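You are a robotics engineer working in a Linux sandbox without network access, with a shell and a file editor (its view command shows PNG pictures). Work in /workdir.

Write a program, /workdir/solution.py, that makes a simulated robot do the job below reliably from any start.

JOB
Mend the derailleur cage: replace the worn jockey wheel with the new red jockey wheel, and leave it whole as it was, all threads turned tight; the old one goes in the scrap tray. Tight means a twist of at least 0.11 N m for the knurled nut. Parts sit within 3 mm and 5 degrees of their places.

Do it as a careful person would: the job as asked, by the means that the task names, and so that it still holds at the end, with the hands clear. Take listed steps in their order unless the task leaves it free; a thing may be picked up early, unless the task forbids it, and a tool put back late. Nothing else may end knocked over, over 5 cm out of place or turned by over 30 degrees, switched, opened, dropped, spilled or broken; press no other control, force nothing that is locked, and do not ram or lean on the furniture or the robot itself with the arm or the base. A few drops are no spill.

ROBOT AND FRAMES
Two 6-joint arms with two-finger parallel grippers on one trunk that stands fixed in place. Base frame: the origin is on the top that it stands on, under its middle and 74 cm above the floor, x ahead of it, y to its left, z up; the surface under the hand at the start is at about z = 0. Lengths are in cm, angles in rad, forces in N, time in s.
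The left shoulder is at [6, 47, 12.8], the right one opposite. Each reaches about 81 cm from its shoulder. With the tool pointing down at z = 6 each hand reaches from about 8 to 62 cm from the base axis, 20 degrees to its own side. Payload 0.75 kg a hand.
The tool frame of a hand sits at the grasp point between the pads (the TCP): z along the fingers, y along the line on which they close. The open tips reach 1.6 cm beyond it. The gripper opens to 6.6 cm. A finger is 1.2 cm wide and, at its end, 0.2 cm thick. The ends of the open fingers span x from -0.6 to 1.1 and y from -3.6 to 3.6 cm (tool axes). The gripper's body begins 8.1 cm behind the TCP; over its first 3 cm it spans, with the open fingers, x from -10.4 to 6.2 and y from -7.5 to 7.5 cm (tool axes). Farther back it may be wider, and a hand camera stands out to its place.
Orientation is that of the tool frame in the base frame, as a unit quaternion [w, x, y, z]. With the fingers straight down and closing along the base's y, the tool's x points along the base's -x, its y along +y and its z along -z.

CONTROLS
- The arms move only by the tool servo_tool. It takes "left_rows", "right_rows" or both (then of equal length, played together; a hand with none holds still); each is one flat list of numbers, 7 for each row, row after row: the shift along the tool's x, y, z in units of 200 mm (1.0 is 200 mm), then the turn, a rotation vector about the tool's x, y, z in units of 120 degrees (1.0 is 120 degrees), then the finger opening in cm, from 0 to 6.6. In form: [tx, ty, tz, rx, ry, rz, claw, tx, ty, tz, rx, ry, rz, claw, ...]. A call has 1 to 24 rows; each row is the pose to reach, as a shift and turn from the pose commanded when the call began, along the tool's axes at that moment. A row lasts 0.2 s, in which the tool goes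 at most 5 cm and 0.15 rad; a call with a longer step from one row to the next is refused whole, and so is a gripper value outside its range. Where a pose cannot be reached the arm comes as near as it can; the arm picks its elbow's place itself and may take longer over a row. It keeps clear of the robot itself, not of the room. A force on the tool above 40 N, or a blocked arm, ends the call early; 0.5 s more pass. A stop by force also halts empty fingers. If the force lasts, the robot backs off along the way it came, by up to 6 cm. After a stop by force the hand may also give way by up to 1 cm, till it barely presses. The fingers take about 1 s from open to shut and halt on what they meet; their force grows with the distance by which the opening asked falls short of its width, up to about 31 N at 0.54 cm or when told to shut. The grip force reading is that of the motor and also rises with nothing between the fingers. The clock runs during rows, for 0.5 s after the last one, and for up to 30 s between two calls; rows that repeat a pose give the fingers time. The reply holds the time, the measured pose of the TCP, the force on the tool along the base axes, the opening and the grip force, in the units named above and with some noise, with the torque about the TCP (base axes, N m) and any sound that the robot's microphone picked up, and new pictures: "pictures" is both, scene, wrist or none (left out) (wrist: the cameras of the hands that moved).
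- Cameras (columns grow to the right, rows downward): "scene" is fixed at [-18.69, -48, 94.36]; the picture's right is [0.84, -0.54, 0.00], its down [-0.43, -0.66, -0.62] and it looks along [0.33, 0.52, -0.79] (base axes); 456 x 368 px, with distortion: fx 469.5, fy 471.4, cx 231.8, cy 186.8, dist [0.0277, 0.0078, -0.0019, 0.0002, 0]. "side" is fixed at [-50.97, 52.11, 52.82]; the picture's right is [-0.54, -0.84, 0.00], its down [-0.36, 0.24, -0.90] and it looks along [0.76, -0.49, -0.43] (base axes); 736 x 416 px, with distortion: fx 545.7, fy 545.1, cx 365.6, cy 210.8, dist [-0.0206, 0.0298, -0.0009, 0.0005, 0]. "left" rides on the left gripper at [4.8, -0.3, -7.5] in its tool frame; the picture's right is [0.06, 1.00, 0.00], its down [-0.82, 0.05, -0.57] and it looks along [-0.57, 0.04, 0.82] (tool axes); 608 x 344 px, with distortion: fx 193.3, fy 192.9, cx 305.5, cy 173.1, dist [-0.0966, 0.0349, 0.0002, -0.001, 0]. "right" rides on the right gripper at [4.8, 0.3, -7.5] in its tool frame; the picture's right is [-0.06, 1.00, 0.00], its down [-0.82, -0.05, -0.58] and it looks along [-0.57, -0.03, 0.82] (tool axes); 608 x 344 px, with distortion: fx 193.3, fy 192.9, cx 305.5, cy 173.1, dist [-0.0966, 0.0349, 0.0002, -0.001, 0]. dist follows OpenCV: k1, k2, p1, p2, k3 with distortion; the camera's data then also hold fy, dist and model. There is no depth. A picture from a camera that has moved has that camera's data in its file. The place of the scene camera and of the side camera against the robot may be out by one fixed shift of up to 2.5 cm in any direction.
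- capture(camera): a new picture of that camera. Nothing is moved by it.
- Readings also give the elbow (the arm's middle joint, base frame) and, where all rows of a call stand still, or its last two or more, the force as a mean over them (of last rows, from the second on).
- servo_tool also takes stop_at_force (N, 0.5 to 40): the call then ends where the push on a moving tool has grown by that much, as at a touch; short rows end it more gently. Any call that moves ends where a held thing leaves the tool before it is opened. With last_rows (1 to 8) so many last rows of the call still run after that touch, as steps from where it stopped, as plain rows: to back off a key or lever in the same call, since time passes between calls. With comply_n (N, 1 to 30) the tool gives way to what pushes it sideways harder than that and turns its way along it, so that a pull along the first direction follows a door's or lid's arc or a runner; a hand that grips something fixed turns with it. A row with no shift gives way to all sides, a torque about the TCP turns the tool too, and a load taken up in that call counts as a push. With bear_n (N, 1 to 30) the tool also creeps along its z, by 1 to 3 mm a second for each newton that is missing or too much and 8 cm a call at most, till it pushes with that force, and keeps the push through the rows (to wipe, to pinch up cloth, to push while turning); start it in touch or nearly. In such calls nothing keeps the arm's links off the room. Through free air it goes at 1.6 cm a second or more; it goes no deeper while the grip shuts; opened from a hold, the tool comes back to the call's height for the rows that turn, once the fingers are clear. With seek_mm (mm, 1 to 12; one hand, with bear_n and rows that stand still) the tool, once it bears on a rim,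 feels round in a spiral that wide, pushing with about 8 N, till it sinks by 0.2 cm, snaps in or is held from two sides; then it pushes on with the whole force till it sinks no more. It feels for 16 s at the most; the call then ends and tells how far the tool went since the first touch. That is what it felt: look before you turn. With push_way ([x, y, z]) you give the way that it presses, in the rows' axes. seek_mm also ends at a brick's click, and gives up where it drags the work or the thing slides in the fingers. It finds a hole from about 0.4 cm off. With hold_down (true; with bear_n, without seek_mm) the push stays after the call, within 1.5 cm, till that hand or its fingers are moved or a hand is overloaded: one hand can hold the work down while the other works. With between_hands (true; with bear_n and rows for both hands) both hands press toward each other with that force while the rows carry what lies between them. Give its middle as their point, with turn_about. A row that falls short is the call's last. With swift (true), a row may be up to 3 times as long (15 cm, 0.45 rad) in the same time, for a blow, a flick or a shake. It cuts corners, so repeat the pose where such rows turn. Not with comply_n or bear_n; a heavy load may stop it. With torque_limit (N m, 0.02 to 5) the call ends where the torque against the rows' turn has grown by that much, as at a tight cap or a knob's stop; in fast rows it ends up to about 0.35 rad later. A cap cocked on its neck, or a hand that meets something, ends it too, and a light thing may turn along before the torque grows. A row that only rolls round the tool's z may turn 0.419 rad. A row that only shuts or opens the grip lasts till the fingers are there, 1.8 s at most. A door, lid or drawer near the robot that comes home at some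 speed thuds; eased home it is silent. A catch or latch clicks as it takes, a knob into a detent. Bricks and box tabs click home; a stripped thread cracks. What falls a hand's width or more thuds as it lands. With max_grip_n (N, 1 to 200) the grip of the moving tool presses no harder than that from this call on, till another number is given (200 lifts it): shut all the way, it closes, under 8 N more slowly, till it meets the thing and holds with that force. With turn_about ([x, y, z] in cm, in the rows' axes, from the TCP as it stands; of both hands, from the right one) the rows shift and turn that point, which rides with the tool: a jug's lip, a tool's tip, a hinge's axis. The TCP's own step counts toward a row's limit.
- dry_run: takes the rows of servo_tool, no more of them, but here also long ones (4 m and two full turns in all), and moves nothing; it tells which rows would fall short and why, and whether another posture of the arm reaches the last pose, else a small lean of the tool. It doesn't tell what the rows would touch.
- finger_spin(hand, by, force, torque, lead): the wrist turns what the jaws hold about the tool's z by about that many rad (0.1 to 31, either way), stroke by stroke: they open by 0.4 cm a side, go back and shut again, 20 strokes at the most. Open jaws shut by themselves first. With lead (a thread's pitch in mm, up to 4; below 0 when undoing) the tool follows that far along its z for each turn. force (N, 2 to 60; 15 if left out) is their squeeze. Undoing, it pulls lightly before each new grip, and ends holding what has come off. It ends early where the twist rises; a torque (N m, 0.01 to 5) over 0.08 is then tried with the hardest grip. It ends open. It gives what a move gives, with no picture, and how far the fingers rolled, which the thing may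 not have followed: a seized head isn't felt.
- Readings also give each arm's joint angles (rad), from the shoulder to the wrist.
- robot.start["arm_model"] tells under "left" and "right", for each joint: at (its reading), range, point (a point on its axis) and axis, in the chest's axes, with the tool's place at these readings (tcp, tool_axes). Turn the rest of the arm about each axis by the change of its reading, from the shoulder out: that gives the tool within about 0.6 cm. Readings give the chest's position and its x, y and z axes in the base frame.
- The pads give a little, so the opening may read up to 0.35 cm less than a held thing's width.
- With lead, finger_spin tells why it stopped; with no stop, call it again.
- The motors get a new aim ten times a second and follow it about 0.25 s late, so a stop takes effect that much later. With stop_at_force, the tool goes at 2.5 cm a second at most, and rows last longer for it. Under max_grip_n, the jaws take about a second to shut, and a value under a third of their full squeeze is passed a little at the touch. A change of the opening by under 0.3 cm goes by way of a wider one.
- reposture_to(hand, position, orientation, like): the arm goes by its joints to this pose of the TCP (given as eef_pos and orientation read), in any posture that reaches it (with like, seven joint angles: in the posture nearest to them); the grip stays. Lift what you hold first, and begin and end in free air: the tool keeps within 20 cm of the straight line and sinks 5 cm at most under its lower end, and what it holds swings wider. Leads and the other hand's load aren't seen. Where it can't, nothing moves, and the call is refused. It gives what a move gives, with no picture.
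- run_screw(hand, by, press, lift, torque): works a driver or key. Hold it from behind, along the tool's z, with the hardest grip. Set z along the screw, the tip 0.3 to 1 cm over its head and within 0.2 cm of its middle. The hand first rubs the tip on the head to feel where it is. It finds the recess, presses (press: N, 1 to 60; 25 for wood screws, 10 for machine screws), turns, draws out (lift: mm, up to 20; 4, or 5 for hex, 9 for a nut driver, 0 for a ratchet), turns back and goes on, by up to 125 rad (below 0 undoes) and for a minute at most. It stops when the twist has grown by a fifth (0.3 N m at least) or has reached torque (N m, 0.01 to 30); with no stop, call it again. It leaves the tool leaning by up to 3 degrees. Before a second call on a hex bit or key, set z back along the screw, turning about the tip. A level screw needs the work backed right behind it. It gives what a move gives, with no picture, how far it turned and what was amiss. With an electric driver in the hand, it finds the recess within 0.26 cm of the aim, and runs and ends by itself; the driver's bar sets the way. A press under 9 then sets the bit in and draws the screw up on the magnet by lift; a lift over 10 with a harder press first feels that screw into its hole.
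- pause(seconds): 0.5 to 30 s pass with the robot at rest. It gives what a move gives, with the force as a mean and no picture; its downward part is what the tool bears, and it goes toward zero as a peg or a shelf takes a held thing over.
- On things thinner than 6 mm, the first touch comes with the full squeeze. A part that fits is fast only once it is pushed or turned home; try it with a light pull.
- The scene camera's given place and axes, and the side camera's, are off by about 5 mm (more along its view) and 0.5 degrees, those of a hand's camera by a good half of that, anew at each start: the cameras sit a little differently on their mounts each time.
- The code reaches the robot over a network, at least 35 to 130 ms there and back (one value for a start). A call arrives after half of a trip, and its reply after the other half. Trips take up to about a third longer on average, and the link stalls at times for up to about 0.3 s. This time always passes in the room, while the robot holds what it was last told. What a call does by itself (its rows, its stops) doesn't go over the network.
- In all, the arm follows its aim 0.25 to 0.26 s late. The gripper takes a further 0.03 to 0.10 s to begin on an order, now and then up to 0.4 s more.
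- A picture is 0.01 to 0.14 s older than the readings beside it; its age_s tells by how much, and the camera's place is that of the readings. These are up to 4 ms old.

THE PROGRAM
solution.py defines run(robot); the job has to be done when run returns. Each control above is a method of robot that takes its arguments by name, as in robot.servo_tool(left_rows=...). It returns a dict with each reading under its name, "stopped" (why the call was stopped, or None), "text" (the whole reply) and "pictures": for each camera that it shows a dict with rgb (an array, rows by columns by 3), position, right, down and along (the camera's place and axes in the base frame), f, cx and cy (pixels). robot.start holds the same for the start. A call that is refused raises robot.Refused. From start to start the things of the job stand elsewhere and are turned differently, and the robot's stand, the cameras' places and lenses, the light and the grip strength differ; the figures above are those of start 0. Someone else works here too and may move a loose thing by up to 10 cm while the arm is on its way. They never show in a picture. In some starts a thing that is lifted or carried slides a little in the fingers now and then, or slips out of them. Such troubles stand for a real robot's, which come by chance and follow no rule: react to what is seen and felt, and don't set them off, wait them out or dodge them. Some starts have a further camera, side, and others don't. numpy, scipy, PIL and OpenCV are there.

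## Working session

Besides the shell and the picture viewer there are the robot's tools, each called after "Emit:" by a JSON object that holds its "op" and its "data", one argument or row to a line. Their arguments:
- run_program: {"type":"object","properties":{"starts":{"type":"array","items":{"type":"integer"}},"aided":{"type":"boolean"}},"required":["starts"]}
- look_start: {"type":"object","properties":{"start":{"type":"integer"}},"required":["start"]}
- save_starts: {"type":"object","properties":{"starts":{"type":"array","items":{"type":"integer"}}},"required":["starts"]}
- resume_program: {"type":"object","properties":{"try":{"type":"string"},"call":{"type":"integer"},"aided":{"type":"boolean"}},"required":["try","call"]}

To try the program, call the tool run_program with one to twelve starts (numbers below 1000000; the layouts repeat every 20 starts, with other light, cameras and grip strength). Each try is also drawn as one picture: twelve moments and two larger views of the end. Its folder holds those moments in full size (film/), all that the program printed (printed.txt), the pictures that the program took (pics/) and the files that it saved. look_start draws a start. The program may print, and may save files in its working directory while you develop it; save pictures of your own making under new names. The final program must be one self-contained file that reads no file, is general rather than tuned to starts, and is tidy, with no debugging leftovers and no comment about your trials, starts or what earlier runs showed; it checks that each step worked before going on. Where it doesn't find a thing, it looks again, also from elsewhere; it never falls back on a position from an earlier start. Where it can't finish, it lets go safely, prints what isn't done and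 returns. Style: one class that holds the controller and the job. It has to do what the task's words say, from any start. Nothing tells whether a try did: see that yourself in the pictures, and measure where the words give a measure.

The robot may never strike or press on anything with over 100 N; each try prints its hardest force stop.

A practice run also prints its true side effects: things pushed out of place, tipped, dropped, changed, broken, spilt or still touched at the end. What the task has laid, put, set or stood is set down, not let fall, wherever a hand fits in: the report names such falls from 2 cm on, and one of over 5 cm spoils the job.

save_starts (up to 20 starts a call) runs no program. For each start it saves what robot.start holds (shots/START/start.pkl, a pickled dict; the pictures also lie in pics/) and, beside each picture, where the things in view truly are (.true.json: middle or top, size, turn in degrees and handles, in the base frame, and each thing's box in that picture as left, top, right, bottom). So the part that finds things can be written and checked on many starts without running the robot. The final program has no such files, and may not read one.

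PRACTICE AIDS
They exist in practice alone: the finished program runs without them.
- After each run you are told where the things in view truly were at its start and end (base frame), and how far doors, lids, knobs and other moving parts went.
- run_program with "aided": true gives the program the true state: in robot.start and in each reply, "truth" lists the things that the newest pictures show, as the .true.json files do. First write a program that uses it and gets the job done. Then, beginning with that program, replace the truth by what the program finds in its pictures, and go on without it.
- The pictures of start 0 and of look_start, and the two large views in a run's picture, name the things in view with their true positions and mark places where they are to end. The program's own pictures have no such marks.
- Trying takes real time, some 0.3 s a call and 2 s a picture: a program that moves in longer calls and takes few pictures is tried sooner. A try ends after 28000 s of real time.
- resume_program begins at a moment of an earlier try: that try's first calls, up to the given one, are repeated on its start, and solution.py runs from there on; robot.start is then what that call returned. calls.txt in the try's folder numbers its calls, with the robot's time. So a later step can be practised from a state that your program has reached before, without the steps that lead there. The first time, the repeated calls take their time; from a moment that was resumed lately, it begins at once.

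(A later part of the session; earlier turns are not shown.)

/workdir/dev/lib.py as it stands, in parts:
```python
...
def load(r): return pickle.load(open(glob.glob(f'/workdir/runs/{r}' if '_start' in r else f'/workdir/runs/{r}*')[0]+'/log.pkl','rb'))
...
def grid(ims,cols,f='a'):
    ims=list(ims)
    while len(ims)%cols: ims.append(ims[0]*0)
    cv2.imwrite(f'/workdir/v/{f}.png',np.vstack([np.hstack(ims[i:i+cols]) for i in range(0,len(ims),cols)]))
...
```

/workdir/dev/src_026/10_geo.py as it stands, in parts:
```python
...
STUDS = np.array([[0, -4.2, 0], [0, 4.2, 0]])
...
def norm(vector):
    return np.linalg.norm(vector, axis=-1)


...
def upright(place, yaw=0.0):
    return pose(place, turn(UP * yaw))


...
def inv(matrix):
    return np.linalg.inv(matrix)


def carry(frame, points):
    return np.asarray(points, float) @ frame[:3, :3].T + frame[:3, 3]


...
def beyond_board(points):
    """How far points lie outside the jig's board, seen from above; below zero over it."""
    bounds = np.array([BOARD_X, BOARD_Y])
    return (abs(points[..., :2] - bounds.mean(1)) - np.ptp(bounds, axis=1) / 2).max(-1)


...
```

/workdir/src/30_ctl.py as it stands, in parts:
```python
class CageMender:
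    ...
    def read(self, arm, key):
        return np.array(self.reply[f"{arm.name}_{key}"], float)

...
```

```bash
cd /workdir && sed -n 330,540p src/40_job.py; cat src/90_dev.py
```

```text
        raise RuntimeError("the nut does not come off")

    def comes_up(self, arm, nut):
        """Pull lightly on a gripped nut."""
        tool = self.tool(arm)
        for pull in (0.35, 0.7, 1.0):
            self.move(arm, nudged(tool, UP * pull), touching=True)
            if self.push(arm) < -7:
                break
            if self.tool(arm)[2, 3] > tool[2, 3] + 0.35:
                nut.frame[2, 3] += gap(tool, self.tool(arm))[2]
                nut.mounted = False
                self.take(arm, nut)
                return True
        arm.load, nut.mounted = None, True
        self.move(arm, nudged(tool, -UP * 0.05), touching=True)
        return False

    def take_off(self, arm, part):
        """Take a part off its stud, or pick it up where it lies."""
        if not part.mounted:
            self.locate(arm, part)
        if not part.mounted:
            self.grip(arm, part, part.yaw)
        elif part.name == "nut":
            self.unscrew(arm, part)
        else:
            yaw = 0 if part.round else np.pi / 2
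            self.travel(arm, hanging(part.stud + UP * CLEAR, yaw), min(part.width + 1.3, OPEN))
            self.sight_board(arm, self.look(arm))
            self.grip(arm, part, yaw)
        self.lift(arm, min(STUD_TOP + 1.8 - part.frame[2, 3], 4.2))
        self.check_hold(arm)

    def put_aside(self, part):
        place = self.parking_place(self.right, part)
        self.take_off(self.right, part)
        self.set_down(self.right, place)

    def step_back(self, arm):
        """Take an arm out of the other's way."""
        self.travel(arm, arm.base @ hanging([16, arm.side * 27, 20], -arm.side))

    def carry_to_tray(self, arm):
        """Bring the held wheel over the tray's middle, keeping it low once it is clear of the jig."""
        for _ in range(4):
            place = np.r_[self.tray[:2, 3], TRAY_TOP + 1]
            yaw = self.grip_yaw(arm, arm.load, self.tray)
            way = np.linspace(np.r_[self.foot(arm)[:2], place[2]], place, 40)
            self.travel(arm, self.holding_at(arm, [*way[beyond_board(way) > 4.5], place][0], yaw))
            self.move(arm, self.holding_at(arm, place, yaw), stride=1.5, rest=2)
            tray, whole = spot_tray(self.look(arm), place)
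            out('tray low', whole, tray is not None and (tray[:3, 3], np.degrees(yaw_of(tray))))  # DEV
            if whole and norm(gap(tray, self.tray)[:2]) < 1.2:
                return
            self.find_tray(arm)
        raise RuntimeError("the scrap tray is not seen under the hand")

    def scrap(self, wheel):
        arm = self.left
        self.step_back(self.right)
        self.find_tray(arm)
        if not wheel.mounted:
            self.locate(arm, wheel)
        place = wheel.frame[:3, 3]
        if self.in_tray(place) and abs(carry(inv(self.tray), place)[1]) > 1.3:
            print("The worn wheel lies in the scrap tray, too near its wall to be taken up again.")
        else:
            self.take_off(arm, wheel)
            self.carry_to_tray(arm)
            place = self.tray[:3, 3]
            self.set_down(arm, place)
            if not self.lies_at(self.look_down(arm, place, self.grip_yaw(arm, wheel, self.tray)), wheel, place, 3.5):
                raise RuntimeError("the worn wheel is not seen in the tray")
        self.step_back(arm)

    def lies_at(self, view, part, place, within):
        out('lies', part.name, [(round(float(g.match), 2), g.frame[:3, 3] - place) for g in spot_part(view, part, place, within + 1)])  # DEV
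        return any(guess.match > 0.6 and norm(guess.frame[:3, 3] - place) < within
                   for guess in spot_part(view, part, place, within + 1))

    def put_on(self, part):
        arm, place, yaw = self.right, part.stud + UP * part.seat, 0 if part.round else np.pi / 2
        self.take_off(arm, part)
        self.slide_on(arm, place, yaw)
        self.let_go(arm)
        if not self.lies_at(self.look_down(arm, place, 0), part, place, 0.3):
            raise RuntimeError(f"the {part.name} is not seen in its place")
        part.mounted = True

    def start_nut(self, arm, nut):
        """Set a nut on its stud and turn it till it withstands a pull."""
        top, sweep = nut.stud + UP * STUD_TOP, np.pi + 0.8
        self.travel(arm, self.holding_at(arm, top + UP, np.pi))
        for _ in range(6):
            self.sight_board(arm, self.check_hold(arm))
            self.settle(arm, self.holding_at(arm, top + 0.15 * UP, np.pi), 0.05, 20)
            for depth in (0.1, 0.25, 0.4):
                self.move(arm, self.holding_at(arm, top - depth * UP, np.pi), stride=0.1, touching=True)
                if self.push(arm) > 4:
                    break
            out('nut at', self.foot(arm) - top)  # DEV
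            self.roll(arm, -sweep, pace=0.25)
            nut.frame = pose(np.r_[top[:2], self.foot(arm)[2]])
            if not self.comes_up(arm, nut):
                nut.frame = pose(top - UP * PITCH / 2)
                self.fingers(arm, 3.0)
                return
            self.roll_to(arm, np.pi)
        raise RuntimeError("the nut does not take the thread")

    def screw_on(self, nut):
        """Run a nut down till it is snug, then wrench it till it has twice withstood the full twist."""
        arm = self.right
        if nut.mounted:
            self.travel(arm, hanging(nut.stud + UP * CLEAR, np.pi), 3.0)
        else:
            self.take_off(arm, nut)
            self.start_nut(arm, nut)
        for _ in range(24):
            self.roll_to(arm, np.pi)
            self.grip_nut(arm, nut, np.pi)
            snug = not self.roll(arm, -np.pi, -PITCH / 2, pace=0.2, torque_limit=SNUG)
            turned = abs(wrapped(yaw_of(self.tool(arm)) - np.pi))
            nut.frame[2, 3] = max(nut.frame[2, 3] - PITCH * turned / (2 * np.pi), nut.seat)
            self.fingers(arm, 3.0)
            if snug and turned < 1:
                break
        else:
            raise RuntimeError("the nut does not come snug")
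        out('snug at', nut.frame[2, 3] - nut.seat)  # DEV
        if nut.frame[2, 3] > nut.seat + 0.25:
            self.take_off(arm, nut)
            raise RuntimeError("the nut jammed above its seat")
        proofs = 0
        for _ in range(12):
            proofs += self.wrench(arm, nut, -1)
            self.look(arm); out('wrenched', proofs, truth('nut'))  # DEV
            if proofs == 2:
                self.move(arm, nudged(self.tool(arm), UP * 3), stride=1.0)
                return
        raise RuntimeError("the nut does not come tight")

    def get_ready(self):
        """Calibrate both arms and make sure that everything for the job is there."""
        for arm in (self.left, self.right):
            place = carry(inv(arm.base), self.tool(arm)[:3, 3])
            self.move(arm, arm.base @ hanging([20, place[1], max(place[2], 27)]))
            self.step_back(arm)
        for arm in (self.left, self.right):
            self.get_bearings(arm)
            self.step_back(arm)
        stud = self.worn_stud(self.right)
        self.parts = [make_part("nut", place) for place in STUDS] + [make_part("cage plate", np.zeros(3))]
        self.parts += [make_part(name, stud) for name in ("dust cover", "bearing seal", "worn wheel", "new wheel")]
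        new = self.parts[-1]
        new.mounted, new.frame = False, None
        self.locate(self.right, new)

    def recover(self):
        """After a mishap: let go of what is fast, set down what is loose, and get clear of the work."""
        for arm in (self.left, self.right):
            tool = self.tool(arm)
            if arm.load and arm.load.mounted:
                self.let_go(arm)
            elif not arm.load and arm.claw < 1:
                self.fingers(arm, min(self.read(arm, "gripper_width") + 1.3, OPEN))
            if tool[2, 3] < CLEAR - 0.5:
                self.move(arm, nudged(tool, UP * (CLEAR - tool[2, 3])), stride=0.5)
            self.look(arm); out(truth('nut', 'plate', 'seal', 'cover', 'wheel'))  # DEV
            if arm.load:
                self.set_down(arm, self.parking_place(arm, arm.load))
        self.step_back(self.left)

    def attempt(self, what, step, *things, tries=6):
        for count in range(tries):
            try:
                if count:
                    self.recover()
                step(*things)
                return True
            except (RuntimeError, self.robot.Refused) as mishap:
                print(len(LOG), end=' '); out('MISHAP', what, mishap)  # DEV
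                print(f"Trouble while trying to {what}: {mishap}.")
        return False

    def run(self):
        if not self.attempt("find the cage and the new wheel", self.get_ready, tries=3):
            print("Not done: nothing has been touched, the worn wheel is still in the cage.")
            return
        *nuts, plate, cover, seal, worn, new = self.parts
        steps = [(f"take the {part.name} off", self.put_aside, part) for part in (*nuts, plate, cover, seal)]
        steps += [("put the worn wheel in the scrap tray", self.scrap, worn)]
        steps += [(f"put the {part.name} on", self.put_on, part) for part in (new, seal, cover, plate)]
        steps += [("screw a nut on tight", self.screw_on, nut) for nut in nuts]
        undone, blocked = [], False
        for what, step, part in steps:
            if blocked:
                undone.append(what)
            elif not self.attempt(what, step, part):
                undone.append(what)
                self.attempt("let go", self.recover, tries=2)
                blocked = step in (self.put_aside, self.put_on) or worn.mounted
        self.attempt("get the hands clear", self.step_back, self.right, tries=2)
        print("Not done: " + "; ".join(undone) if undone else "The cage is mended.")


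# ======== development wrapper
import pickle, time, traceback
np.set_printoptions(precision=2, suppress=True, linewidth=220)
LOG = []
def out(*a): print(*a, file=open('out.txt', 'a'))
class Proxy:
    def __init__(s, r): s._r = r; s.start = r.start; s.Refused = r.Refused; s.job = None; LOG.append(dict(r.start, tag='start', fn='start'))
    def __getattr__(s, n):
        f = getattr(s._r, n)
        def call(**k):
            o = f(**k); st = [x.name for x in traceback.extract_stack()[:-1]]; st = st[len(st) - st[::-1].index('run'):]
            e = dict(o, tag='/'.join(x for x in st if x not in ('servo', 'experiment')), fn=n, args=k); LOG.append(e); j = s.job
            h = k.get('hand') or k.get('camera') or ('left' if 'left_rows' in k else 'right' if 'right_rows' in k else s.h); s.h = h
            if j and h in ('left', 'right'):
                a = getattr(j, h); old = j.reply
                if 't' in o and h + '_eef_pos' in o: j.reply = o
                T = j.tool(a); e.update(load=a.load and a.load.name, hold=a.hold, tool=T, camera=T @ a.mount, gains=a.gains, hand=h, lag=a.lag.copy(), q=j.angles(a), w=float(j.read(a, 'gripper_width')))
                if n != 'capture':
                    extra = [l for l in o['text'].split('\n') if not l.startswith(('left', 'right', 'chest', 't:'))]
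                    out(len(LOG) - 1, e['tag'][-40:], h[0], o.get('t'), T[:3, 3], 'tilt', np.degrees(T[:2, 2]).round(1), 'yaw %.0f' % np.degrees(yaw_of(T)), 'F', j.read(a, 'contact_force'), 'Mz', j.read(a, 'moment')[2],
                        'w', e['w'], 'g', j.read(a, 'gripper_force'), {x: y for x, y in k.items() if 'rows' not in x} or '', *[x[:110] for x in extra])
                else: out(len(LOG) - 1, 'PIC', e['tag'][-40:])
                j.reply = old
            return o
        return call
def truth(*names):
    for e in LOG[::-1]:
        if e.get('truth') and e.get('pictures'):
            return [(t['name'], t['centre'], t['yaw'], t['tilt']) for t in e['truth'] if 'centre' in t and any(n in t['name'] for n in names)]
def true_hold(j, a):
    o = np.array([12, round(inv(j.right.base)[1, 3] / 5) * 5, 0]); T = j.tool(a); p = a.load; key = p.name.split()[-1]
    c = [t for t in LOG[-1].get('truth') or [] if key in t['name'] and 'centre' in t and norm(t['centre'] - o - T[:3, 3]) < 3]
    return ('true', carry(inv(T), c[0]['centre'] - o - UP * (p.height if p.round else 1.3) / 2) - a.hold[:3, 3], c[0]['tilt']) if c else ''
def run(robot):
    p = Proxy(robot); t0 = time.process_time()
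    try:
        p.job = j = CageMender(p)
        experiment(j) if 'experiment' in globals() else j.run()
    except Exception:
        traceback.print_exc(); out(traceback.format_exc())
    finally:
        print('calls', len(LOG), 'pics', sum(bool(e.get('pictures')) for e in LOG), 'cpu %.0f' % (time.process_time() - t0))
        pickle.dump(LOG, open('log.pkl', 'wb'))
def resumed(j, *arms):
    global find_board
    old = find_board
    def find_board(v, c):
        f, m = old(v, c); mid = np.array([np.mean(BOARD_X), np.mean(BOARD_Y), 0])
        return (f if f[0, 0] > 0 else f @ upright(mid, np.pi) @ pose(-mid)), m
    j.robot.start = dict(j.robot.start, pictures={})
    for a in arms:
        j.get_bearings(a)
        if len(arms) > 1: j.step_back(a)
```

```bash
cd /workdir && cat src/20_vis.py; cat dev/stat.py; cat dev/rep.sh; cat dev/sub.py
```

```text
# ---------------------------------------------------------------- pictures

def make_view(picture, camera, gains):
    lens = np.array([[picture["f"], 0, picture["cx"]],
                     [0, picture.get("fy", picture["f"]), picture["cy"]], [0, 0, 1]])
    return Record(image=(picture["rgb"] * gains).astype(np.float32), camera=camera, lens=lens,
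                  dist=np.array(picture.get("dist", np.zeros(5)), float),
                  clear=np.ones(picture["rgb"].shape[:2], np.uint8))


def camera_pose(picture):
    return pose(picture["position"], np.array([picture[key] for key in ("right", "down", "along")]).T)


def project(view, points):
    local = carry(inv(view.camera), points)
    depth = np.maximum(local[..., 2], 0.05)
    x, y = local[..., 0] / depth, local[..., 1] / depth
    k1, k2, p1, p2, k3 = view.dist
    r = np.minimum(x * x + y * y, 4.0)
    bulge = 1 + r * (k1 + r * (k2 + r * k3))
    bent = np.stack([x * bulge + 2 * p1 * x * y + p2 * (r + 2 * x * x),
                     y * bulge + p1 * (r + 2 * y * y) + 2 * p2 * x * y], -1)
    return np.clip(bent * np.diag(view.lens)[:2] + view.lens[:2, 2], -1e4, 1e4)


def in_frame(view, pixels, margin=4):
    return np.all((pixels > margin) & (pixels < np.array(view.image.shape[1::-1]) - 1 - margin), axis=-1)


def sample(image, pixels):
    pixels = pixels.astype(np.float32)
    return cv2.remap(image, pixels[..., 0], pixels[..., 1], cv2.INTER_LINEAR, borderMode=cv2.BORDER_REPLICATE)


def plan_view(view, centre, reach, cell):
    """The picture laid on the level plane through centre: points, colours, and which are seen."""
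    steps = np.arange(-reach, reach + cell / 2, cell)
    x, y = np.meshgrid(steps, steps)
    points = np.stack([x, y, 0 * x], -1) + centre
    pixels = project(view, points)
    return points, sample(view.image, pixels), in_frame(view, pixels, 1) & (sample(view.clear, pixels) > 0)


def warmth(colour):
    return (colour[..., 0] - colour[..., 2]) / (colour.sum(-1) + 30)


def yellowness(colour):
    return (np.minimum(colour[..., 0], colour[..., 1]) - colour[..., 2]) / (colour.sum(-1) + 60)


def redness(colour):
    return (colour[..., 0] - colour[..., 1]) / (colour.sum(-1) + 30)


def is_wood(colour):
    return (warmth(colour) > 0.1) & (yellowness(colour) < 0.17) & (redness(colour) < 0.25)


def board_edge(inside, outside):
    return (warmth(inside) - warmth(outside)) * (warmth(inside) > 0.1) * (warmth(outside) < 0.0)


def screw_edge(inside, outside):
    pale = (abs(warmth(inside)) < 0.09) & (inside.sum(-1) > 0.7 * outside.sum(-1))
    return (warmth(outside) - warmth(inside)) * (warmth(outside) > 0.1) * pale


def black_edge(inside, outside):
    black = (np.ptp(inside, axis=-1) < 25) & (inside.max(-1) < 110)
    return (outside.sum(-1) - inside.sum(-1)) / (outside.sum(-1) + 30) * black


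def straight(start, end, outward, count):
    """A straight edge as points, tangents and outward directions."""
    start, end = np.array(start, float), np.array(end, float)
    points = start + (np.arange(count)[:, None] + 0.5) / count * (end - start)
    return np.stack(np.broadcast_arrays(points, (end - start) / norm(end - start), np.array(outward, float)))


def ring(centre, radius, count=36):
    """A round edge in the same form; a negative radius makes it a hole."""
    angles = np.arange(count) * 2 * np.pi / count
    outward = np.c_[np.cos(angles), np.sin(angles), 0 * angles]
    return np.stack([centre + radius * outward, np.cross(UP, outward), outward])


def silhouette(edge, height, frame, view):
    """The outline of an upright wall: its top edge where it faces away, else its foot."""
    points, tangents, outward = edge @ frame[:3, :3].T
    points = points + frame[:3, 3]
    facing = ((view.camera[:3, 3] - points) * outward).sum(1) > 0
    return np.stack([points - height * facing[:, None] * frame[:3, 2], tangents, outward])


def board_outline(view):
    (x0, x1), (y0, y1), z = BOARD_X, BOARD_Y, BOARD_TOP - BOARD_BEVEL
    sides = [straight([x, y0, z], [x, y1, z], [way, 0, 0], 60) for x, way in ((x0, -1), (x1, 1))]
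    sides += [straight([x0, y, z], [x1, y, z], [0, way, 0], 36) for y, way in ((y0, -1), (y1, 1))]
    screws = [ring([x, y, SCREW_TOP], SCREW_RADIUS, 12)
              for x in (x0 + SCREW_INSET, x1 - SCREW_INSET) for y in (y0 + SCREW_INSET, y1 - SCREW_INSET)]
    return [(silhouette(np.hstack(sides), z, np.eye(4), view), board_edge), (np.hstack(screws), screw_edge)]


def finger_outline(opening):
    one = np.hstack([straight(*edge, int(4 + 3 * norm(np.subtract(*edge[:2])))) for edge in FINGER_EDGES])
    one[0, :, 1] += opening / 2
    return [(np.hstack([one, one * [1, -1, 1]]), black_edge)]


def mask_fingers(view, tool, opening):
    """Mark the pixels behind the fingers as not seen."""
    tip, inner, outer, _, knuckle = np.array(FINGER_EDGES)[:, :2] + [0, opening / 2, 0]
    for side in (-1, 1):
        corners = project(view, carry(tool, np.array([inner[1], tip[1], tip[0], outer[1], knuckle[1]]) * [1, side, 1]))
        beyond = [corners[-1] + [side * 400, 0], corners[0] + [side * 400, 400], corners[0] + [0, 400]]
        cv2.fillPoly(view.clear, [np.vstack([corners, beyond]).round().astype(np.int32)], 0)


def find_edges(image, pixels, normals, reach, rate):
    """For each pixel, how far along its normal the best rated colour step lies, and its rating."""
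    step, half = 0.25, 8
    span = int(reach / step) + 2 * half
    along = np.arange(-span, span + 1) * step
    across = normals[:, ::-1] * [-0.7, 0.7]
    profile = sum(sample(image, (pixels + k * across)[:, None] + along[None, :, None] * normals[:, None])
                  for k in (-1, 0, 1)) / 3

    def shifted(by):
        return profile[:, 2 * half + by:len(along) - 2 * half + by]

    inside, outside, offsets = shifted(-half), shifted(half), along[2 * half:-2 * half]
    change = outside - inside
    change = change / ((change ** 2).sum(-1, keepdims=True) + 1e-6)
    steep = np.clip(((shifted(3) - shifted(-3)) * change).sum(-1), 0, 1)
    rating = np.maximum(rate(inside, outside), 0) * steep * (1 - 0.4 * (offsets / reach) ** 2)
    row, best = np.arange(len(pixels)), rating.argmax(1)
    window = profile[row[:, None], best[:, None] + np.arange(half, 3 * half + 1)]
    share = ((window - inside[row, best][:, None]) * change[row, best][:, None]).sum(-1)
    return offsets[best] + (0.5 - np.clip(share, 0.2, 0.8)).sum(1) * step / 0.6, rating[row, best]


def fit_outline(view, outline, frame, doubt, reaches):
    """Move an outline, which rides with the frame, onto the picture's edges.

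    doubt holds the six standard deviations of the frame's place and turn. The result holds
    the moved frame, the information that the picture gave, and how many points fit.
    """
    edges = np.hstack([edge for edge, _ in outline])
    bounds = np.cumsum([0] + [edge.shape[1] for edge, _ in outline])
    step, prior = np.zeros(6), np.diag(np.asarray(doubt, float) ** -2)

    def drawn(by, offset=0.0):
        return project(view, carry(nudged(frame, by) @ inv(frame), edges[0] + offset))

    for reach in reaches:
        pixels = drawn(step)
        normals = (drawn(step, 0.01 * edges[1]) - pixels)[:, ::-1] * [1, -1]
        normals *= (np.sign((normals * (drawn(step, 0.01 * edges[2]) - pixels)).sum(1))
                    / (norm(normals) + 1e-12))[:, None]
        offsets, ratings = np.hstack([find_edges(view.image, pixels[a:b], normals[a:b], reach, rate)
                                      for (_, rate), a, b in zip(outline, bounds, bounds[1:])])
        visible = in_frame(view, pixels) & (sample(view.clear, (pixels + 3 * normals)[None])[0] > 0)
        usable = (ratings > 0.05) & visible
        found = pixels + offsets[:, None] * normals
        slopes = np.array([((drawn(step + 1e-4 * axis) - pixels) * normals).sum(1) / 1e-4 for axis in np.eye(6)]).T
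        for _ in range(5):
            misses = ((drawn(step) - found) * normals).sum(1)
            weights = usable / (1 + (4 * misses / reach) ** 2) * (2 / reach) ** 2
            information = slopes.T * weights @ slopes
            step -= np.linalg.solve(information + prior, slopes.T @ (weights * misses) + prior @ step)
    fits = usable & (abs(misses) < 1.0)
    return Record(frame=nudged(frame, step), information=information, count=fits.sum(),
                  share=fits.sum() / max(usable.sum(), 1), cover=fits.sum() / max(visible.sum(), 1),
                  drawn=drawn(step), found=found, fits=fits, usable=usable)


def find_board(view, centre):
    """Rough pose of the jig in the view's frame, by matching a wooden rectangle, and the match (up to 1)."""
    cell = 0.5
    points, colours, seen = plan_view(view, np.r_[centre[:2], BOARD_TOP], 45, cell)
    dark = np.ptp(colours, axis=-1) < 0.15 * colours.max(-1) + 5
    votes = np.where(is_wood(colours), 1, np.where(dark | (warmth(colours) > 0.1), 0, -1)) * seen
    steps = np.arange(-14, 14.1, cell)
    grid = np.stack(np.meshgrid(steps, steps), -1)
    half = np.array([np.ptp(BOARD_X), np.ptp(BOARD_Y)]) / 2
    middle = np.array([np.mean(BOARD_X), np.mean(BOARD_Y), BOARD_TOP])
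    best = (-1, None, 0)
    for yaw in np.arange(-np.pi / 2, np.pi / 2, np.pi / 36):
        beyond = (abs(grid @ turn(UP * yaw)[:2, :2]) - half).max(-1)
        inner, outer = beyond < 0, (beyond > 0.5) & (beyond < 2.5)
        match = cv2.filter2D(votes.astype(np.float32), -1, (inner / inner.sum() - outer / outer.sum()) / 2)
        peak = np.unravel_index(match.argmax(), match.shape)
        if match[peak] > best[0]:
            best = (match[peak], points[peak], yaw)

    def brass_seen(jig):
        return sum((yellowness(plan_view(view, carry(jig, stud + 8.2 * UP), 2, 0.2)[1]) > 0.17).mean() ** 0.5
                   for stud in STUDS)

    return max((upright(best[1], best[2] + flip) @ pose(-middle) for flip in (0, np.pi)), key=brass_seen), best[0]
import sys,glob,re,collections
for d in sorted(sum([glob.glob(f'/workdir/runs/{r}_start*') for r in sys.argv[1:]],[]),key=lambda d:int(d.split('start')[1])):
    T=open(d+'/out.txt').read().split('\n'); pk={}; F=[]; 
    for l in T:
        m=re.match(r'peck (\w+) (\w+) (\d+)',l)
        if m: pk[m[2]]=max(pk.get(m[2],0),int(m[3]))
        m=re.match(r'(\d+) (\S+) [lr] .* F \[(.*?)\]',l)
        if m: F.append((round(sum(float(x)**2 for x in m[3].split())**.5),int(m[1]),'/'.join(m[2].split('/')[-3:])))
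    g=max(float(x) for x in re.findall(r' g (\d+\.\d)',' '.join(T)))
    print(d.split('/')[-1],'g',g,pk,'wr',sum(l.startswith('wrenched') for l in T),sorted(F)[::-1][:2])
#!/bin/bash
# rep.sh RUN pattern
for d in /workdir/runs/$1_start*; do echo "== $(basename $d)"; grep -E "^($2)" $d/out.txt | cut -c1-${3:-200}; done
def sub(f,a,b):
    f='/workdir/src/'+f; s=open(f).read(); assert s.count(a)==1,(s.count(a),a); open(f,'w').write(s.replace(a,b))

import re
def method(f,name,new):
    p='/workdir/src/'+f; s=open(p).read()
    m=re.search(r'^    def '+name+r'\(.*?(?=^    def |^    # ---|\Z)',s,re.S|re.M); assert m,name
    new=new.strip('\n')+'\n\n' if new else ''
    open(p,'w').write((s[:m.start()]+new+s[m.end():]).rstrip('\n')+'\n')
```

```bash
cd /workdir && ls runs | tail -40 | tr '\n' ' '; dev/rep.sh 031 'MISHAP'; cat dev/lib.py; ls dev
```

```text
026_start13 026_start14 026_start16 026_start4 026_start7 026_start8 026_start9 027_start4 028_start8 029_start8 030_start8 031_start120 031_start17 031_start18 031_start19 031_start221 031_start322 031_start423 031_start8 032_start322 033_start8 034_start8 035_start8 036_start8 036_start9 037_start8 038_start8 039_start9 040_start8 040_start9 041_start8 042_start8 042_start9 043_start8 043_start9 044_start8 044_start9 045_start120 045_start17 045_start8 == 031_start120
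== 031_start17
MISHAP take the nut off the nut slipped out of the fingers
MISHAP take the nut off the right hand did not get there
MISHAP take the nut off the right hand did not get there
MISHAP take the nut off the nut was not found
MISHAP take the nut off the nut was not found
MISHAP take the nut off the nut was not found
== 031_start18
MISHAP screw a nut on tight the right hand did not get there
MISHAP screw a nut on tight the right hand did not get there
MISHAP screw a nut on tight the right hand did not get there
MISHAP screw a nut on tight the right hand did not get there
MISHAP screw a nut on tight the right hand did not get there
MISHAP screw a nut on tight the right hand did not get there
== 031_start19
MISHAP take the bearing seal off the bearing seal slipped out of the fingers
MISHAP take the bearing seal off the bearing seal slipped out of the fingers
MISHAP put the worn wheel in the scrap tray the worn wheel slipped out of the fingers
MISHAP screw a nut on tight the nut was not found
MISHAP screw a nut on tight the nut was not found
MISHAP screw a nut on tight the nut was not found
MISHAP screw a nut on tight the nut was not found
MISHAP screw a nut on tight the nut was not found
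MISHAP screw a nut on tight the nut was not found
== 031_start221
== 031_start322
== 031_start423
MISHAP screw a nut on tight the nut was not found
MISHAP screw a nut on tight the nut was not found
MISHAP screw a nut on tight the nut was not found
MISHAP screw a nut on tight the right hand did not get there
MISHAP screw a nut on tight the nut was not found
MISHAP screw a nut on tight the nut was not found
== 031_start8
import pickle,glob,sys
exec(''.join(open(f).read() for f in sorted(glob.glob('/workdir/src/[1-8]*.py'))))
np.set_printoptions(precision=2,suppress=True,linewidth=200)
def load(r): return pickle.load(open(glob.glob(f'/workdir/runs/{r}' if '_start' in r else f'/workdir/runs/{r}*')[0]+'/log.pkl','rb'))
def V(e): return make_view(e['pictures'][e['hand']],e['camera'],e['gains'])
def plan(e,c,reach,S=380,grid=.5,gain=1.3):
    v=V(e); P,C,_=plan_view(v,np.array(c,float),reach,2*reach/(S-1)); im=np.clip(C[:S,:S,::-1]*gain,0,255).astype('u1').copy()
    for a in np.arange(-int(reach/grid),int(reach/grid)+1)*grid:
        k=int(round((a/reach+1)/2*(S-1))); l=6 if abs(a-round(a))<1e-6 else 3
        cv2.line(im,(k,S//2-l),(k,S//2+l),(0,255,255)); cv2.line(im,(S//2-l,k),(S//2+l,k),(0,255,255))
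    return im
def grid(ims,cols,f='a'):
    ims=list(ims)
    while len(ims)%cols: ims.append(ims[0]*0)
    cv2.imwrite(f'/workdir/v/{f}.png',np.vstack([np.hstack(ims[i:i+cols]) for i in range(0,len(ims),cols)]))
def overlay(v,fit,S=300,text='',pad=12):
    d=fit.drawn; d=d[in_frame(v,d,-20)]; c=(d.max(0)+d.min(0))/2; r=np.ptp(d,axis=0).max()/2+pad; k=S/2/r
    im=cv2.warpAffine(np.clip(v.image[...,::-1]*1.3,0,255).astype('u1'),np.array([[k,0,S/2-k*c[0]],[0,k,S/2-k*c[1]]]),(S,S),flags=cv2.INTER_CUBIC)
    for p,f,u in zip(fit.drawn,fit.fits,fit.usable): cv2.circle(im,tuple(((p-c)*k+S/2).round().astype(int).tolist()),1,(255,255,0) if f else (255,0,255) if u else (0,0,0),-1)
    cv2.putText(im,text,(3,12),0,.4,(0,255,255)); return im
def V(e):
    v=make_view(e['pictures'][e['hand']],e['camera'],e['gains']); mask_fingers(v,e['tool'],e['w']); return v
40_job_013.py
Ed.pkl
a1.py
a10.py
a2.py
a3.py
a4.py
a5.py
a6.py
a7.py
a8.py
a9.py
base.py
cal.pkl
e1.py
e2.py
e3.py
kin.py
lib.py
names.py
nuts.py
nuts2.py
nuts3.py
raymap.py
rep.sh
slips.py
src_026
stat.py
sub.py
t1.py
t2.py
vis.py
x1.py
x10.py
x11.py
x12.py
x13.py
x14.py
x15.py
x16.py
x17.py
x18.py
x2.py
x3.py
x4.py
x5.py
x6.py
x7.py
x8.py
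x9.py
xlib.py
```

View /workdir/start0/pics/000_scene.png

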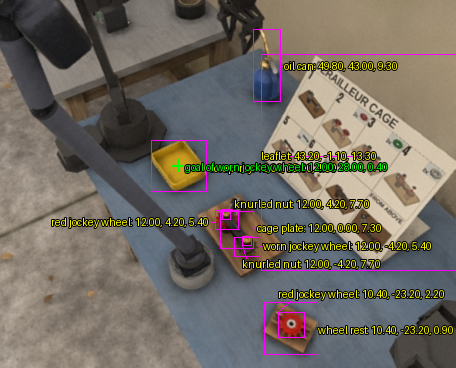

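```bash
cd /workdir && ls shots | head -50 | tr '\n' ' '; ls shots/0 shots/0/pics; python3 -c "
import json,glob
t=json.load(open(glob.glob('shots/0/pics/*scene*.true.json')[0]))
print(t if isinstance(t,list) else t.keys())
" | cut -c1-2500; cat dev/slips.py
```

```text
0 1 10 1029 11 1130 12 120 1231 13 1332 14 1433 15 1534 16 17 1736 18 1837 19 1938 2 2039 221 3 322 4 423 5 524 6 625 7 726 8 827 9 shots/0:
pics
start.pkl

shots/0/pics:
000_left.json
000_left.png
000_left.true.json
000_right.json
000_right.png
000_right.true.json
000_scene.json
000_scene.png
000_scene.true.json
000_side.json
000_side.png
000_side.true.json
dict_keys(['time_s', 'things'])
import sys; exec(open('/workdir/dev/lib.py').read())
import os
for d in sorted(sum([glob.glob(f'/workdir/runs/{r}_start*') for r in sys.argv[1:]],[])):
    if 'slipped' not in open(d+'/out.txt').read(): continue
    L=load(os.path.basename(d)); o=np.mean([t['centre'] for t in L[0]['truth'] if 'nut' in t['name']],0)*[1,1,0]
    for i,e in enumerate(L):
        if e.get('load') and not L[i+1].get('load') and 'recover' in L[i+1]['tag']:
            k=i
            while 'lift' not in L[k]['tag'] and 'comes_up' not in L[k]['tag']: k-=1
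            while 'lift' in L[k]['tag']: k-=1
            key={'new':'red'}.get(e['load'].split()[0],e['load'].split()[0])
            tr=sorted({(tuple((t['centre']-o).round(1).tolist()),t['tilt']) for x in L[i:i+14] for t in x.get('truth') or [] if x.get('pictures') and key in t['name'] and 'centre' in t and (key=='cage' or abs(t['centre'][0]-12)>.15)})
            p=[x for x in L[k:i] if x['fn']!='capture'][-1]
            print(os.path.basename(d),i,e['load'],e['tag'][-32:],'dt %.1f'%(e['t']-L[k]['t']),'from',L[k]['tool'][:3,3].round(1),'prev',p['tool'][:3,3].round(1),'%.1f'%(e['t']-p['t']),'at',e['tool'][:3,3].round(1),tr)
```

```bash
cd /workdir && cat > dev/park_sim.py <<'E'
exec(open('/workdir/dev/lib.py').read())
import json
def things(s):
    d={}
    for f in glob.glob(f'/workdir/shots/{s}/pics/*.true.json'):
        for t in json.load(open(f))['things']: d.setdefault(t['name'],t)
    return d
if 1:
    for k,t in things(0).items(): print(k,{a:b for a,b in t.items() if a not in('box','name')})
ims=[]
for s in range(20):
    d=things(s); o=np.array(d['cage plate']['centre'])*[1,1,0]
    cell=.25; x,y=np.meshgrid(np.arange(-12,36,cell),np.arange(-48,0.1+12,cell)); P=np.stack([x,y,0*x],-1)
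    bare=(beyond_board(P-o)>0)&(norm(P)>5.5)&(norm(P-[6,-47,0])>11)&(x>-8)
    for n,t in d.items():
        if n in('wheel rest','leaflet') or 'box' in n:
            l=carry(inv(upright(t['centre'],np.radians(t['yaw']))),P)[...,:2]; bare&=(abs(l)>np.array(t['size'][:2])/2).any(-1)
    res=[]
    for name,r in(('n',.95),('n',.95),('p',0),('c',1.05),('s',1.35)):
        b=bare.astype('u1')
        if name=='p': b=cv2.erode(b,np.ones((28,1)))
        room=cv2.distanceTransform(b,cv2.DIST_L2,5)*cell-.4
        sh=norm((P-[6,-47,0]))
        fit=(room>3.4)&(norm(P)>17)&(x<25)&(abs(sh-36)<14)
        if not fit.any(): res.append(None); continue
        merit=2*np.minimum(room,4.5)+2*np.minimum(norm(P),22)+np.minimum(sh,28)-.5*norm(P-o-STUDS[0])
        p=P[fit][merit[fit].argmax()]; res.append(p[:2].tolist())
        bare&=(norm(P-p)>r) if r else (abs(P-p)[...,:2]>[1.45,5.65]).any(-1)
    print(s,o[:2],res)
    im=(bare[...,None]*np.array([160,120,80])).astype('u1'); im[fit]=(90,200,90); ims.append(np.pad(im,((2,2),(2,2),(0,0)),constant_values=255))
grid(ims,7)
E
python3 dev/park_sim.py
```

```text
red jockey wheel {'centre': [12.0, 4.2, 5.4], 'size': [5.4, 5.4, 0.8], 'yaw': -90.0, 'tilt': 0, 'foot_top_z': [5.0, 5.8]}
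bearing seal {'centre': [12.0, 4.2, 6.0], 'size': [2.7, 2.7, 0.4], 'yaw': -90.0, 'tilt': 0, 'foot_top_z': [5.8, 6.2]}
cage plate {'centre': [12.0, 0.0, 7.3], 'size': [11.3, 2.9, 1.3], 'yaw': -90.0, 'tilt': 0, 'foot_top_z': [6.7, 8.0]}
knurled nut {'centre': [12.0, 4.2, 7.7], 'size': [1.9, 1.9, 1.1], 'yaw': -90.0, 'tilt': 0, 'foot_top_z': [7.1, 8.2]}
worn jockey wheel {'centre': [12.0, -4.2, 5.4], 'size': [5.4, 5.4, 0.8], 'yaw': -90.0, 'tilt': 0, 'foot_top_z': [5.0, 5.8]}
scrap tray {'top': [12.0, 28.0, 0.4], 'size': [12.4, 9.4], 'yaw': -90.0}
oil can {'centre': [49.8, 43.0, 9.3], 'size': [18.6, 7.8, 18.6], 'yaw': -104.0, 'tilt': 0, 'foot_top_z': [0.0, 18.6], 'handles': [[47.6, 34.2, 6.0]]}
masking tape {'centre': [52.2, -43.0, 1.3], 'size': [11.2, 11.2, 2.5], 'yaw': -76.0, 'tilt': 0, 'foot_top_z': [0.0, 2.5]}
leaflet {'centre': [43.2, -1.1, 13.3], 'size': [42.0, 19.3, 26.5], 'yaw': -88.0, 'tilt': 0, 'foot_top_z': [0.0, 26.5]}
wheel rest {'centre': [10.4, -23.2, 0.9], 'size': [9.0, 7.5, 1.8], 'yaw': -62.0, 'tilt': 0, 'foot_top_z': [0.0, 1.8]}
0 [12.  0.] [[17.75, -13.0], [23.5, -12.0], [24.75, -3.5], [17.75, -18.75], [23.5, -17.75]]
1 [12.  0.] [[18.0, -13.0], [23.75, -11.75], [24.75, -3.25], [24.5, -17.5], [6.75, -19.25]]
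2 [12.  0.] [[17.75, -13.0], [23.5, -12.0], [24.75, -3.5], [14.0, -17.0], [21.5, -17.5]]
3 [12.  0.] [[18.0, -13.0], [23.75, -11.75], [24.75, -3.25], [22.0, -17.25], [19.75, -22.75]]
4 [12.  0.] [[17.75, -13.0], [13.75, -17.25], [24.75, -4.25], [23.25, -14.75], [19.25, -19.0]]
5 [12. -5.] [[15.75, -18.0], [21.5, -17.75], [24.75, -9.25], [20.25, -23.25], [13.75, -23.25]]
6 [12.  0.] [[17.75, -13.0], [13.75, -17.25], [24.75, -4.25], [23.25, -14.5], [19.25, -18.75]]
7 [12. -5.] [[23.0, -17.25], [24.75, -9.25], [6.5, -21.0], [24.75, -4.25], [11.75, -17.0]]
8 [12.  0.] [[17.75, -13.0], [13.75, -17.0], [22.5, -19.75], [17.0, -21.0], [8.75, -18.0]]
9 [12.  0.] [[11.25, -19.0], [24.75, -4.25], [5.5, -21.25], [24.5, -9.25], [12.75, -14.5]]
10 [12.  0.] [[17.75, -13.0], [23.5, -12.0], [24.75, -3.5], [22.5, -17.5], [14.0, -16.25]]
11 [12.  0.] [[17.75, -13.0], [23.5, -12.0], [24.75, -3.5], [14.25, -16.75], [21.5, -17.5]]
12 [12.  0.] [[17.75, -13.0], [23.5, -12.0], [11.0, -19.0], [24.75, -4.25], [4.75, -21.5]]
13 [12. -5.] [[12.75, -18.0], [18.5, -18.0], [24.75, -9.25], [21.0, -23.25], [23.25, -18.75]]
14 [12.  0.] [[17.75, -13.0], [13.75, -17.25], [24.75, -1.0], [22.75, -11.75], [19.25, -18.5]]
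15 [12.  0.] [[17.75, -13.0], [9.25, -19.5], [3.5, -21.75], [21.75, -16.0], [13.5, -15.25]]
16 [12.  0.] [[21.25, -12.75], [23.25, -24.0], [5.0, -21.25], [-3.0, -21.75], [10.0, -14.5]]
17 [12.  0.] [[21.75, -12.75], [24.75, -4.25], [21.75, -21.75], [24.75, -9.0], [4.25, -21.5]]
18 [12.  0.] [[17.75, -13.0], [13.75, -17.25], [24.75, -4.25], [23.25, -14.75], [8.75, -20.25]]
19 [12.  0.] [[19.75, -13.0], [24.75, -10.0], [24.75, -1.5], [21.0, -18.5], [24.25, -14.75]]
```

View /workdir/v/a.png

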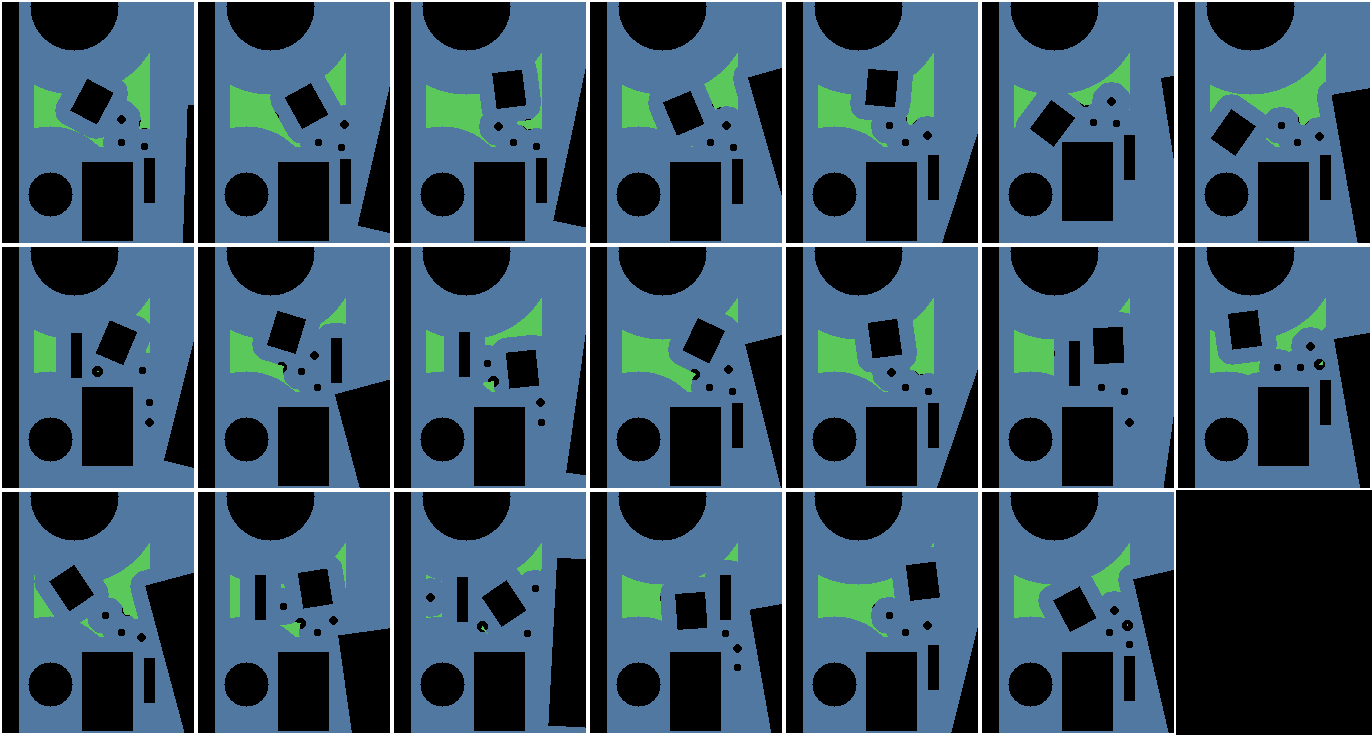

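```bash
cd /workdir && sed -i 's/+np.minimum(sh,28)-.5\*norm(P-o-STUDS\[0\])/+np.minimum(sh,26)-.3*norm(P-o-STUDS[0])-1.5*np.maximum(x,19)/; s/^if 1:/if 0:/' dev/park_sim.py && python3 dev/park_sim.py; python3 dev/slips.py 031; grep -n "did not shut on the nut" runs/0[34]*/out.txt | head
```

```text
0 [12.  0.] [[17.75, -13.0], [17.75, -18.75], [-1.0, -22.0], [19.0, -23.25], [13.25, -14.25]]
1 [12.  0.] [[18.0, -13.0], [5.5, -21.25], [-1.0, -22.0], [8.75, -17.75], [21.75, -16.0]]
2 [12.  0.] [[17.75, -13.0], [14.0, -17.0], [8.25, -20.5], [19.0, -17.75], [-1.0, -22.0]]
3 [12.  0.] [[18.0, -13.0], [19.0, -24.25], [-1.0, -22.0], [21.0, -18.75], [23.25, -11.75]]
4 [12.  0.] [[17.75, -13.0], [13.75, -17.25], [2.75, -21.75], [19.0, -19.25], [-3.25, -21.75]]
5 [12. -5.] [[15.75, -18.0], [17.25, -23.5], [-3.5, -22.75], [12.5, -23.0], [20.25, -17.0]]
6 [12.  0.] [[17.75, -13.0], [13.75, -17.25], [19.0, -23.0], [9.75, -21.5], [-3.5, -22.5]]
7 [12. -5.] [[6.5, -21.0], [-1.0, -22.0], [24.5, -18.5], [11.75, -17.0], [3.25, -25.0]]
8 [12.  0.] [[17.75, -13.25], [16.5, -18.75], [-1.0, -22.0], [19.0, -24.0], [11.75, -17.5]]
9 [12.  0.] [[11.25, -19.0], [5.75, -21.25], [-1.0, -22.0], [12.25, -24.5], [19.0, -27.0]]
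10 [12.  0.] [[17.75, -13.0], [6.5, -21.0], [-1.0, -22.0], [14.0, -16.25], [20.75, -16.75]]
11 [12.  0.] [[17.75, -13.0], [14.25, -16.75], [4.0, -21.5], [19.0, -17.75], [-2.25, -22.0]]
12 [12.  0.] [[17.75, -13.0], [11.0, -19.25], [5.25, -21.25], [-1.0, -22.0], [13.25, -14.75]]
13 [12. -5.] [[12.75, -18.0], [18.5, -18.0], [-3.5, -21.75], [17.25, -23.5], [8.25, -19.5]]
14 [12.  0.] [[17.75, -13.0], [13.75, -17.25], [19.0, -22.25], [-3.25, -21.75], [22.5, -11.75]]
15 [12.  0.] [[17.75, -13.0], [9.0, -20.25], [3.25, -21.75], [-3.0, -22.0], [13.5, -15.25]]
16 [12.  0.] [[19.0, -12.25], [5.0, -21.5], [-1.0, -22.0], [21.75, -26.25], [8.0, -17.5]]
17 [12.  0.] [[4.25, -21.5], [-1.5, -22.0], [21.75, -15.75], [19.0, -27.25], [-3.5, -27.0]]
18 [12.  0.] [[17.75, -13.0], [13.75, -17.25], [8.0, -20.5], [14.0, -22.75], [-1.0, -22.0]]
19 [12.  0.] [[19.0, -12.75], [19.0, -22.25], [-1.0, -22.0], [20.25, -17.5], [19.0, -28.0]]
031_start17 194 nut t/put_aside/set_down/travel/move dt 12.6 from [-0.  -4.3 10.3] prev [ 5.8 -4.  11.7] 2.4 at [ 5.8 -4.   8.5] [((2.7, -3.8, 2.0), 0)]
031_start19 448 bearing seal attempt/put_aside/set_down/move dt 12.2 from [-0.  -4.2  7.6] prev [  4.4 -11.8   5.7] 1.9 at [  4.5 -11.9   3. ] [((4.4, -11.9, 0.2), 0)]
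031_start19 478 bearing seal attempt/put_aside/set_down/move dt 7.0 from [  4.4 -11.9   1.9] prev [  4.6 -11.8   6. ] 1.7 at [  4.6 -12.1   3.7] [((4.6, -11.8, 0.2), 0)]
031_start19 547 worn wheel /scrap/carry_to_tray/travel/move dt 7.0 from [ 0.  -4.2  6.8] prev [ 0.  -4.  11.7] 2.2 at [ 0.3 16.6 12. ] [((0.3, 16.7, 0.4), 0)]
runs/045_start120/out.txt:1250:    raise RuntimeError("the fingers did not shut on the nut")
runs/045_start120/out.txt:1251:RuntimeError: the fingers did not shut on the nut
```

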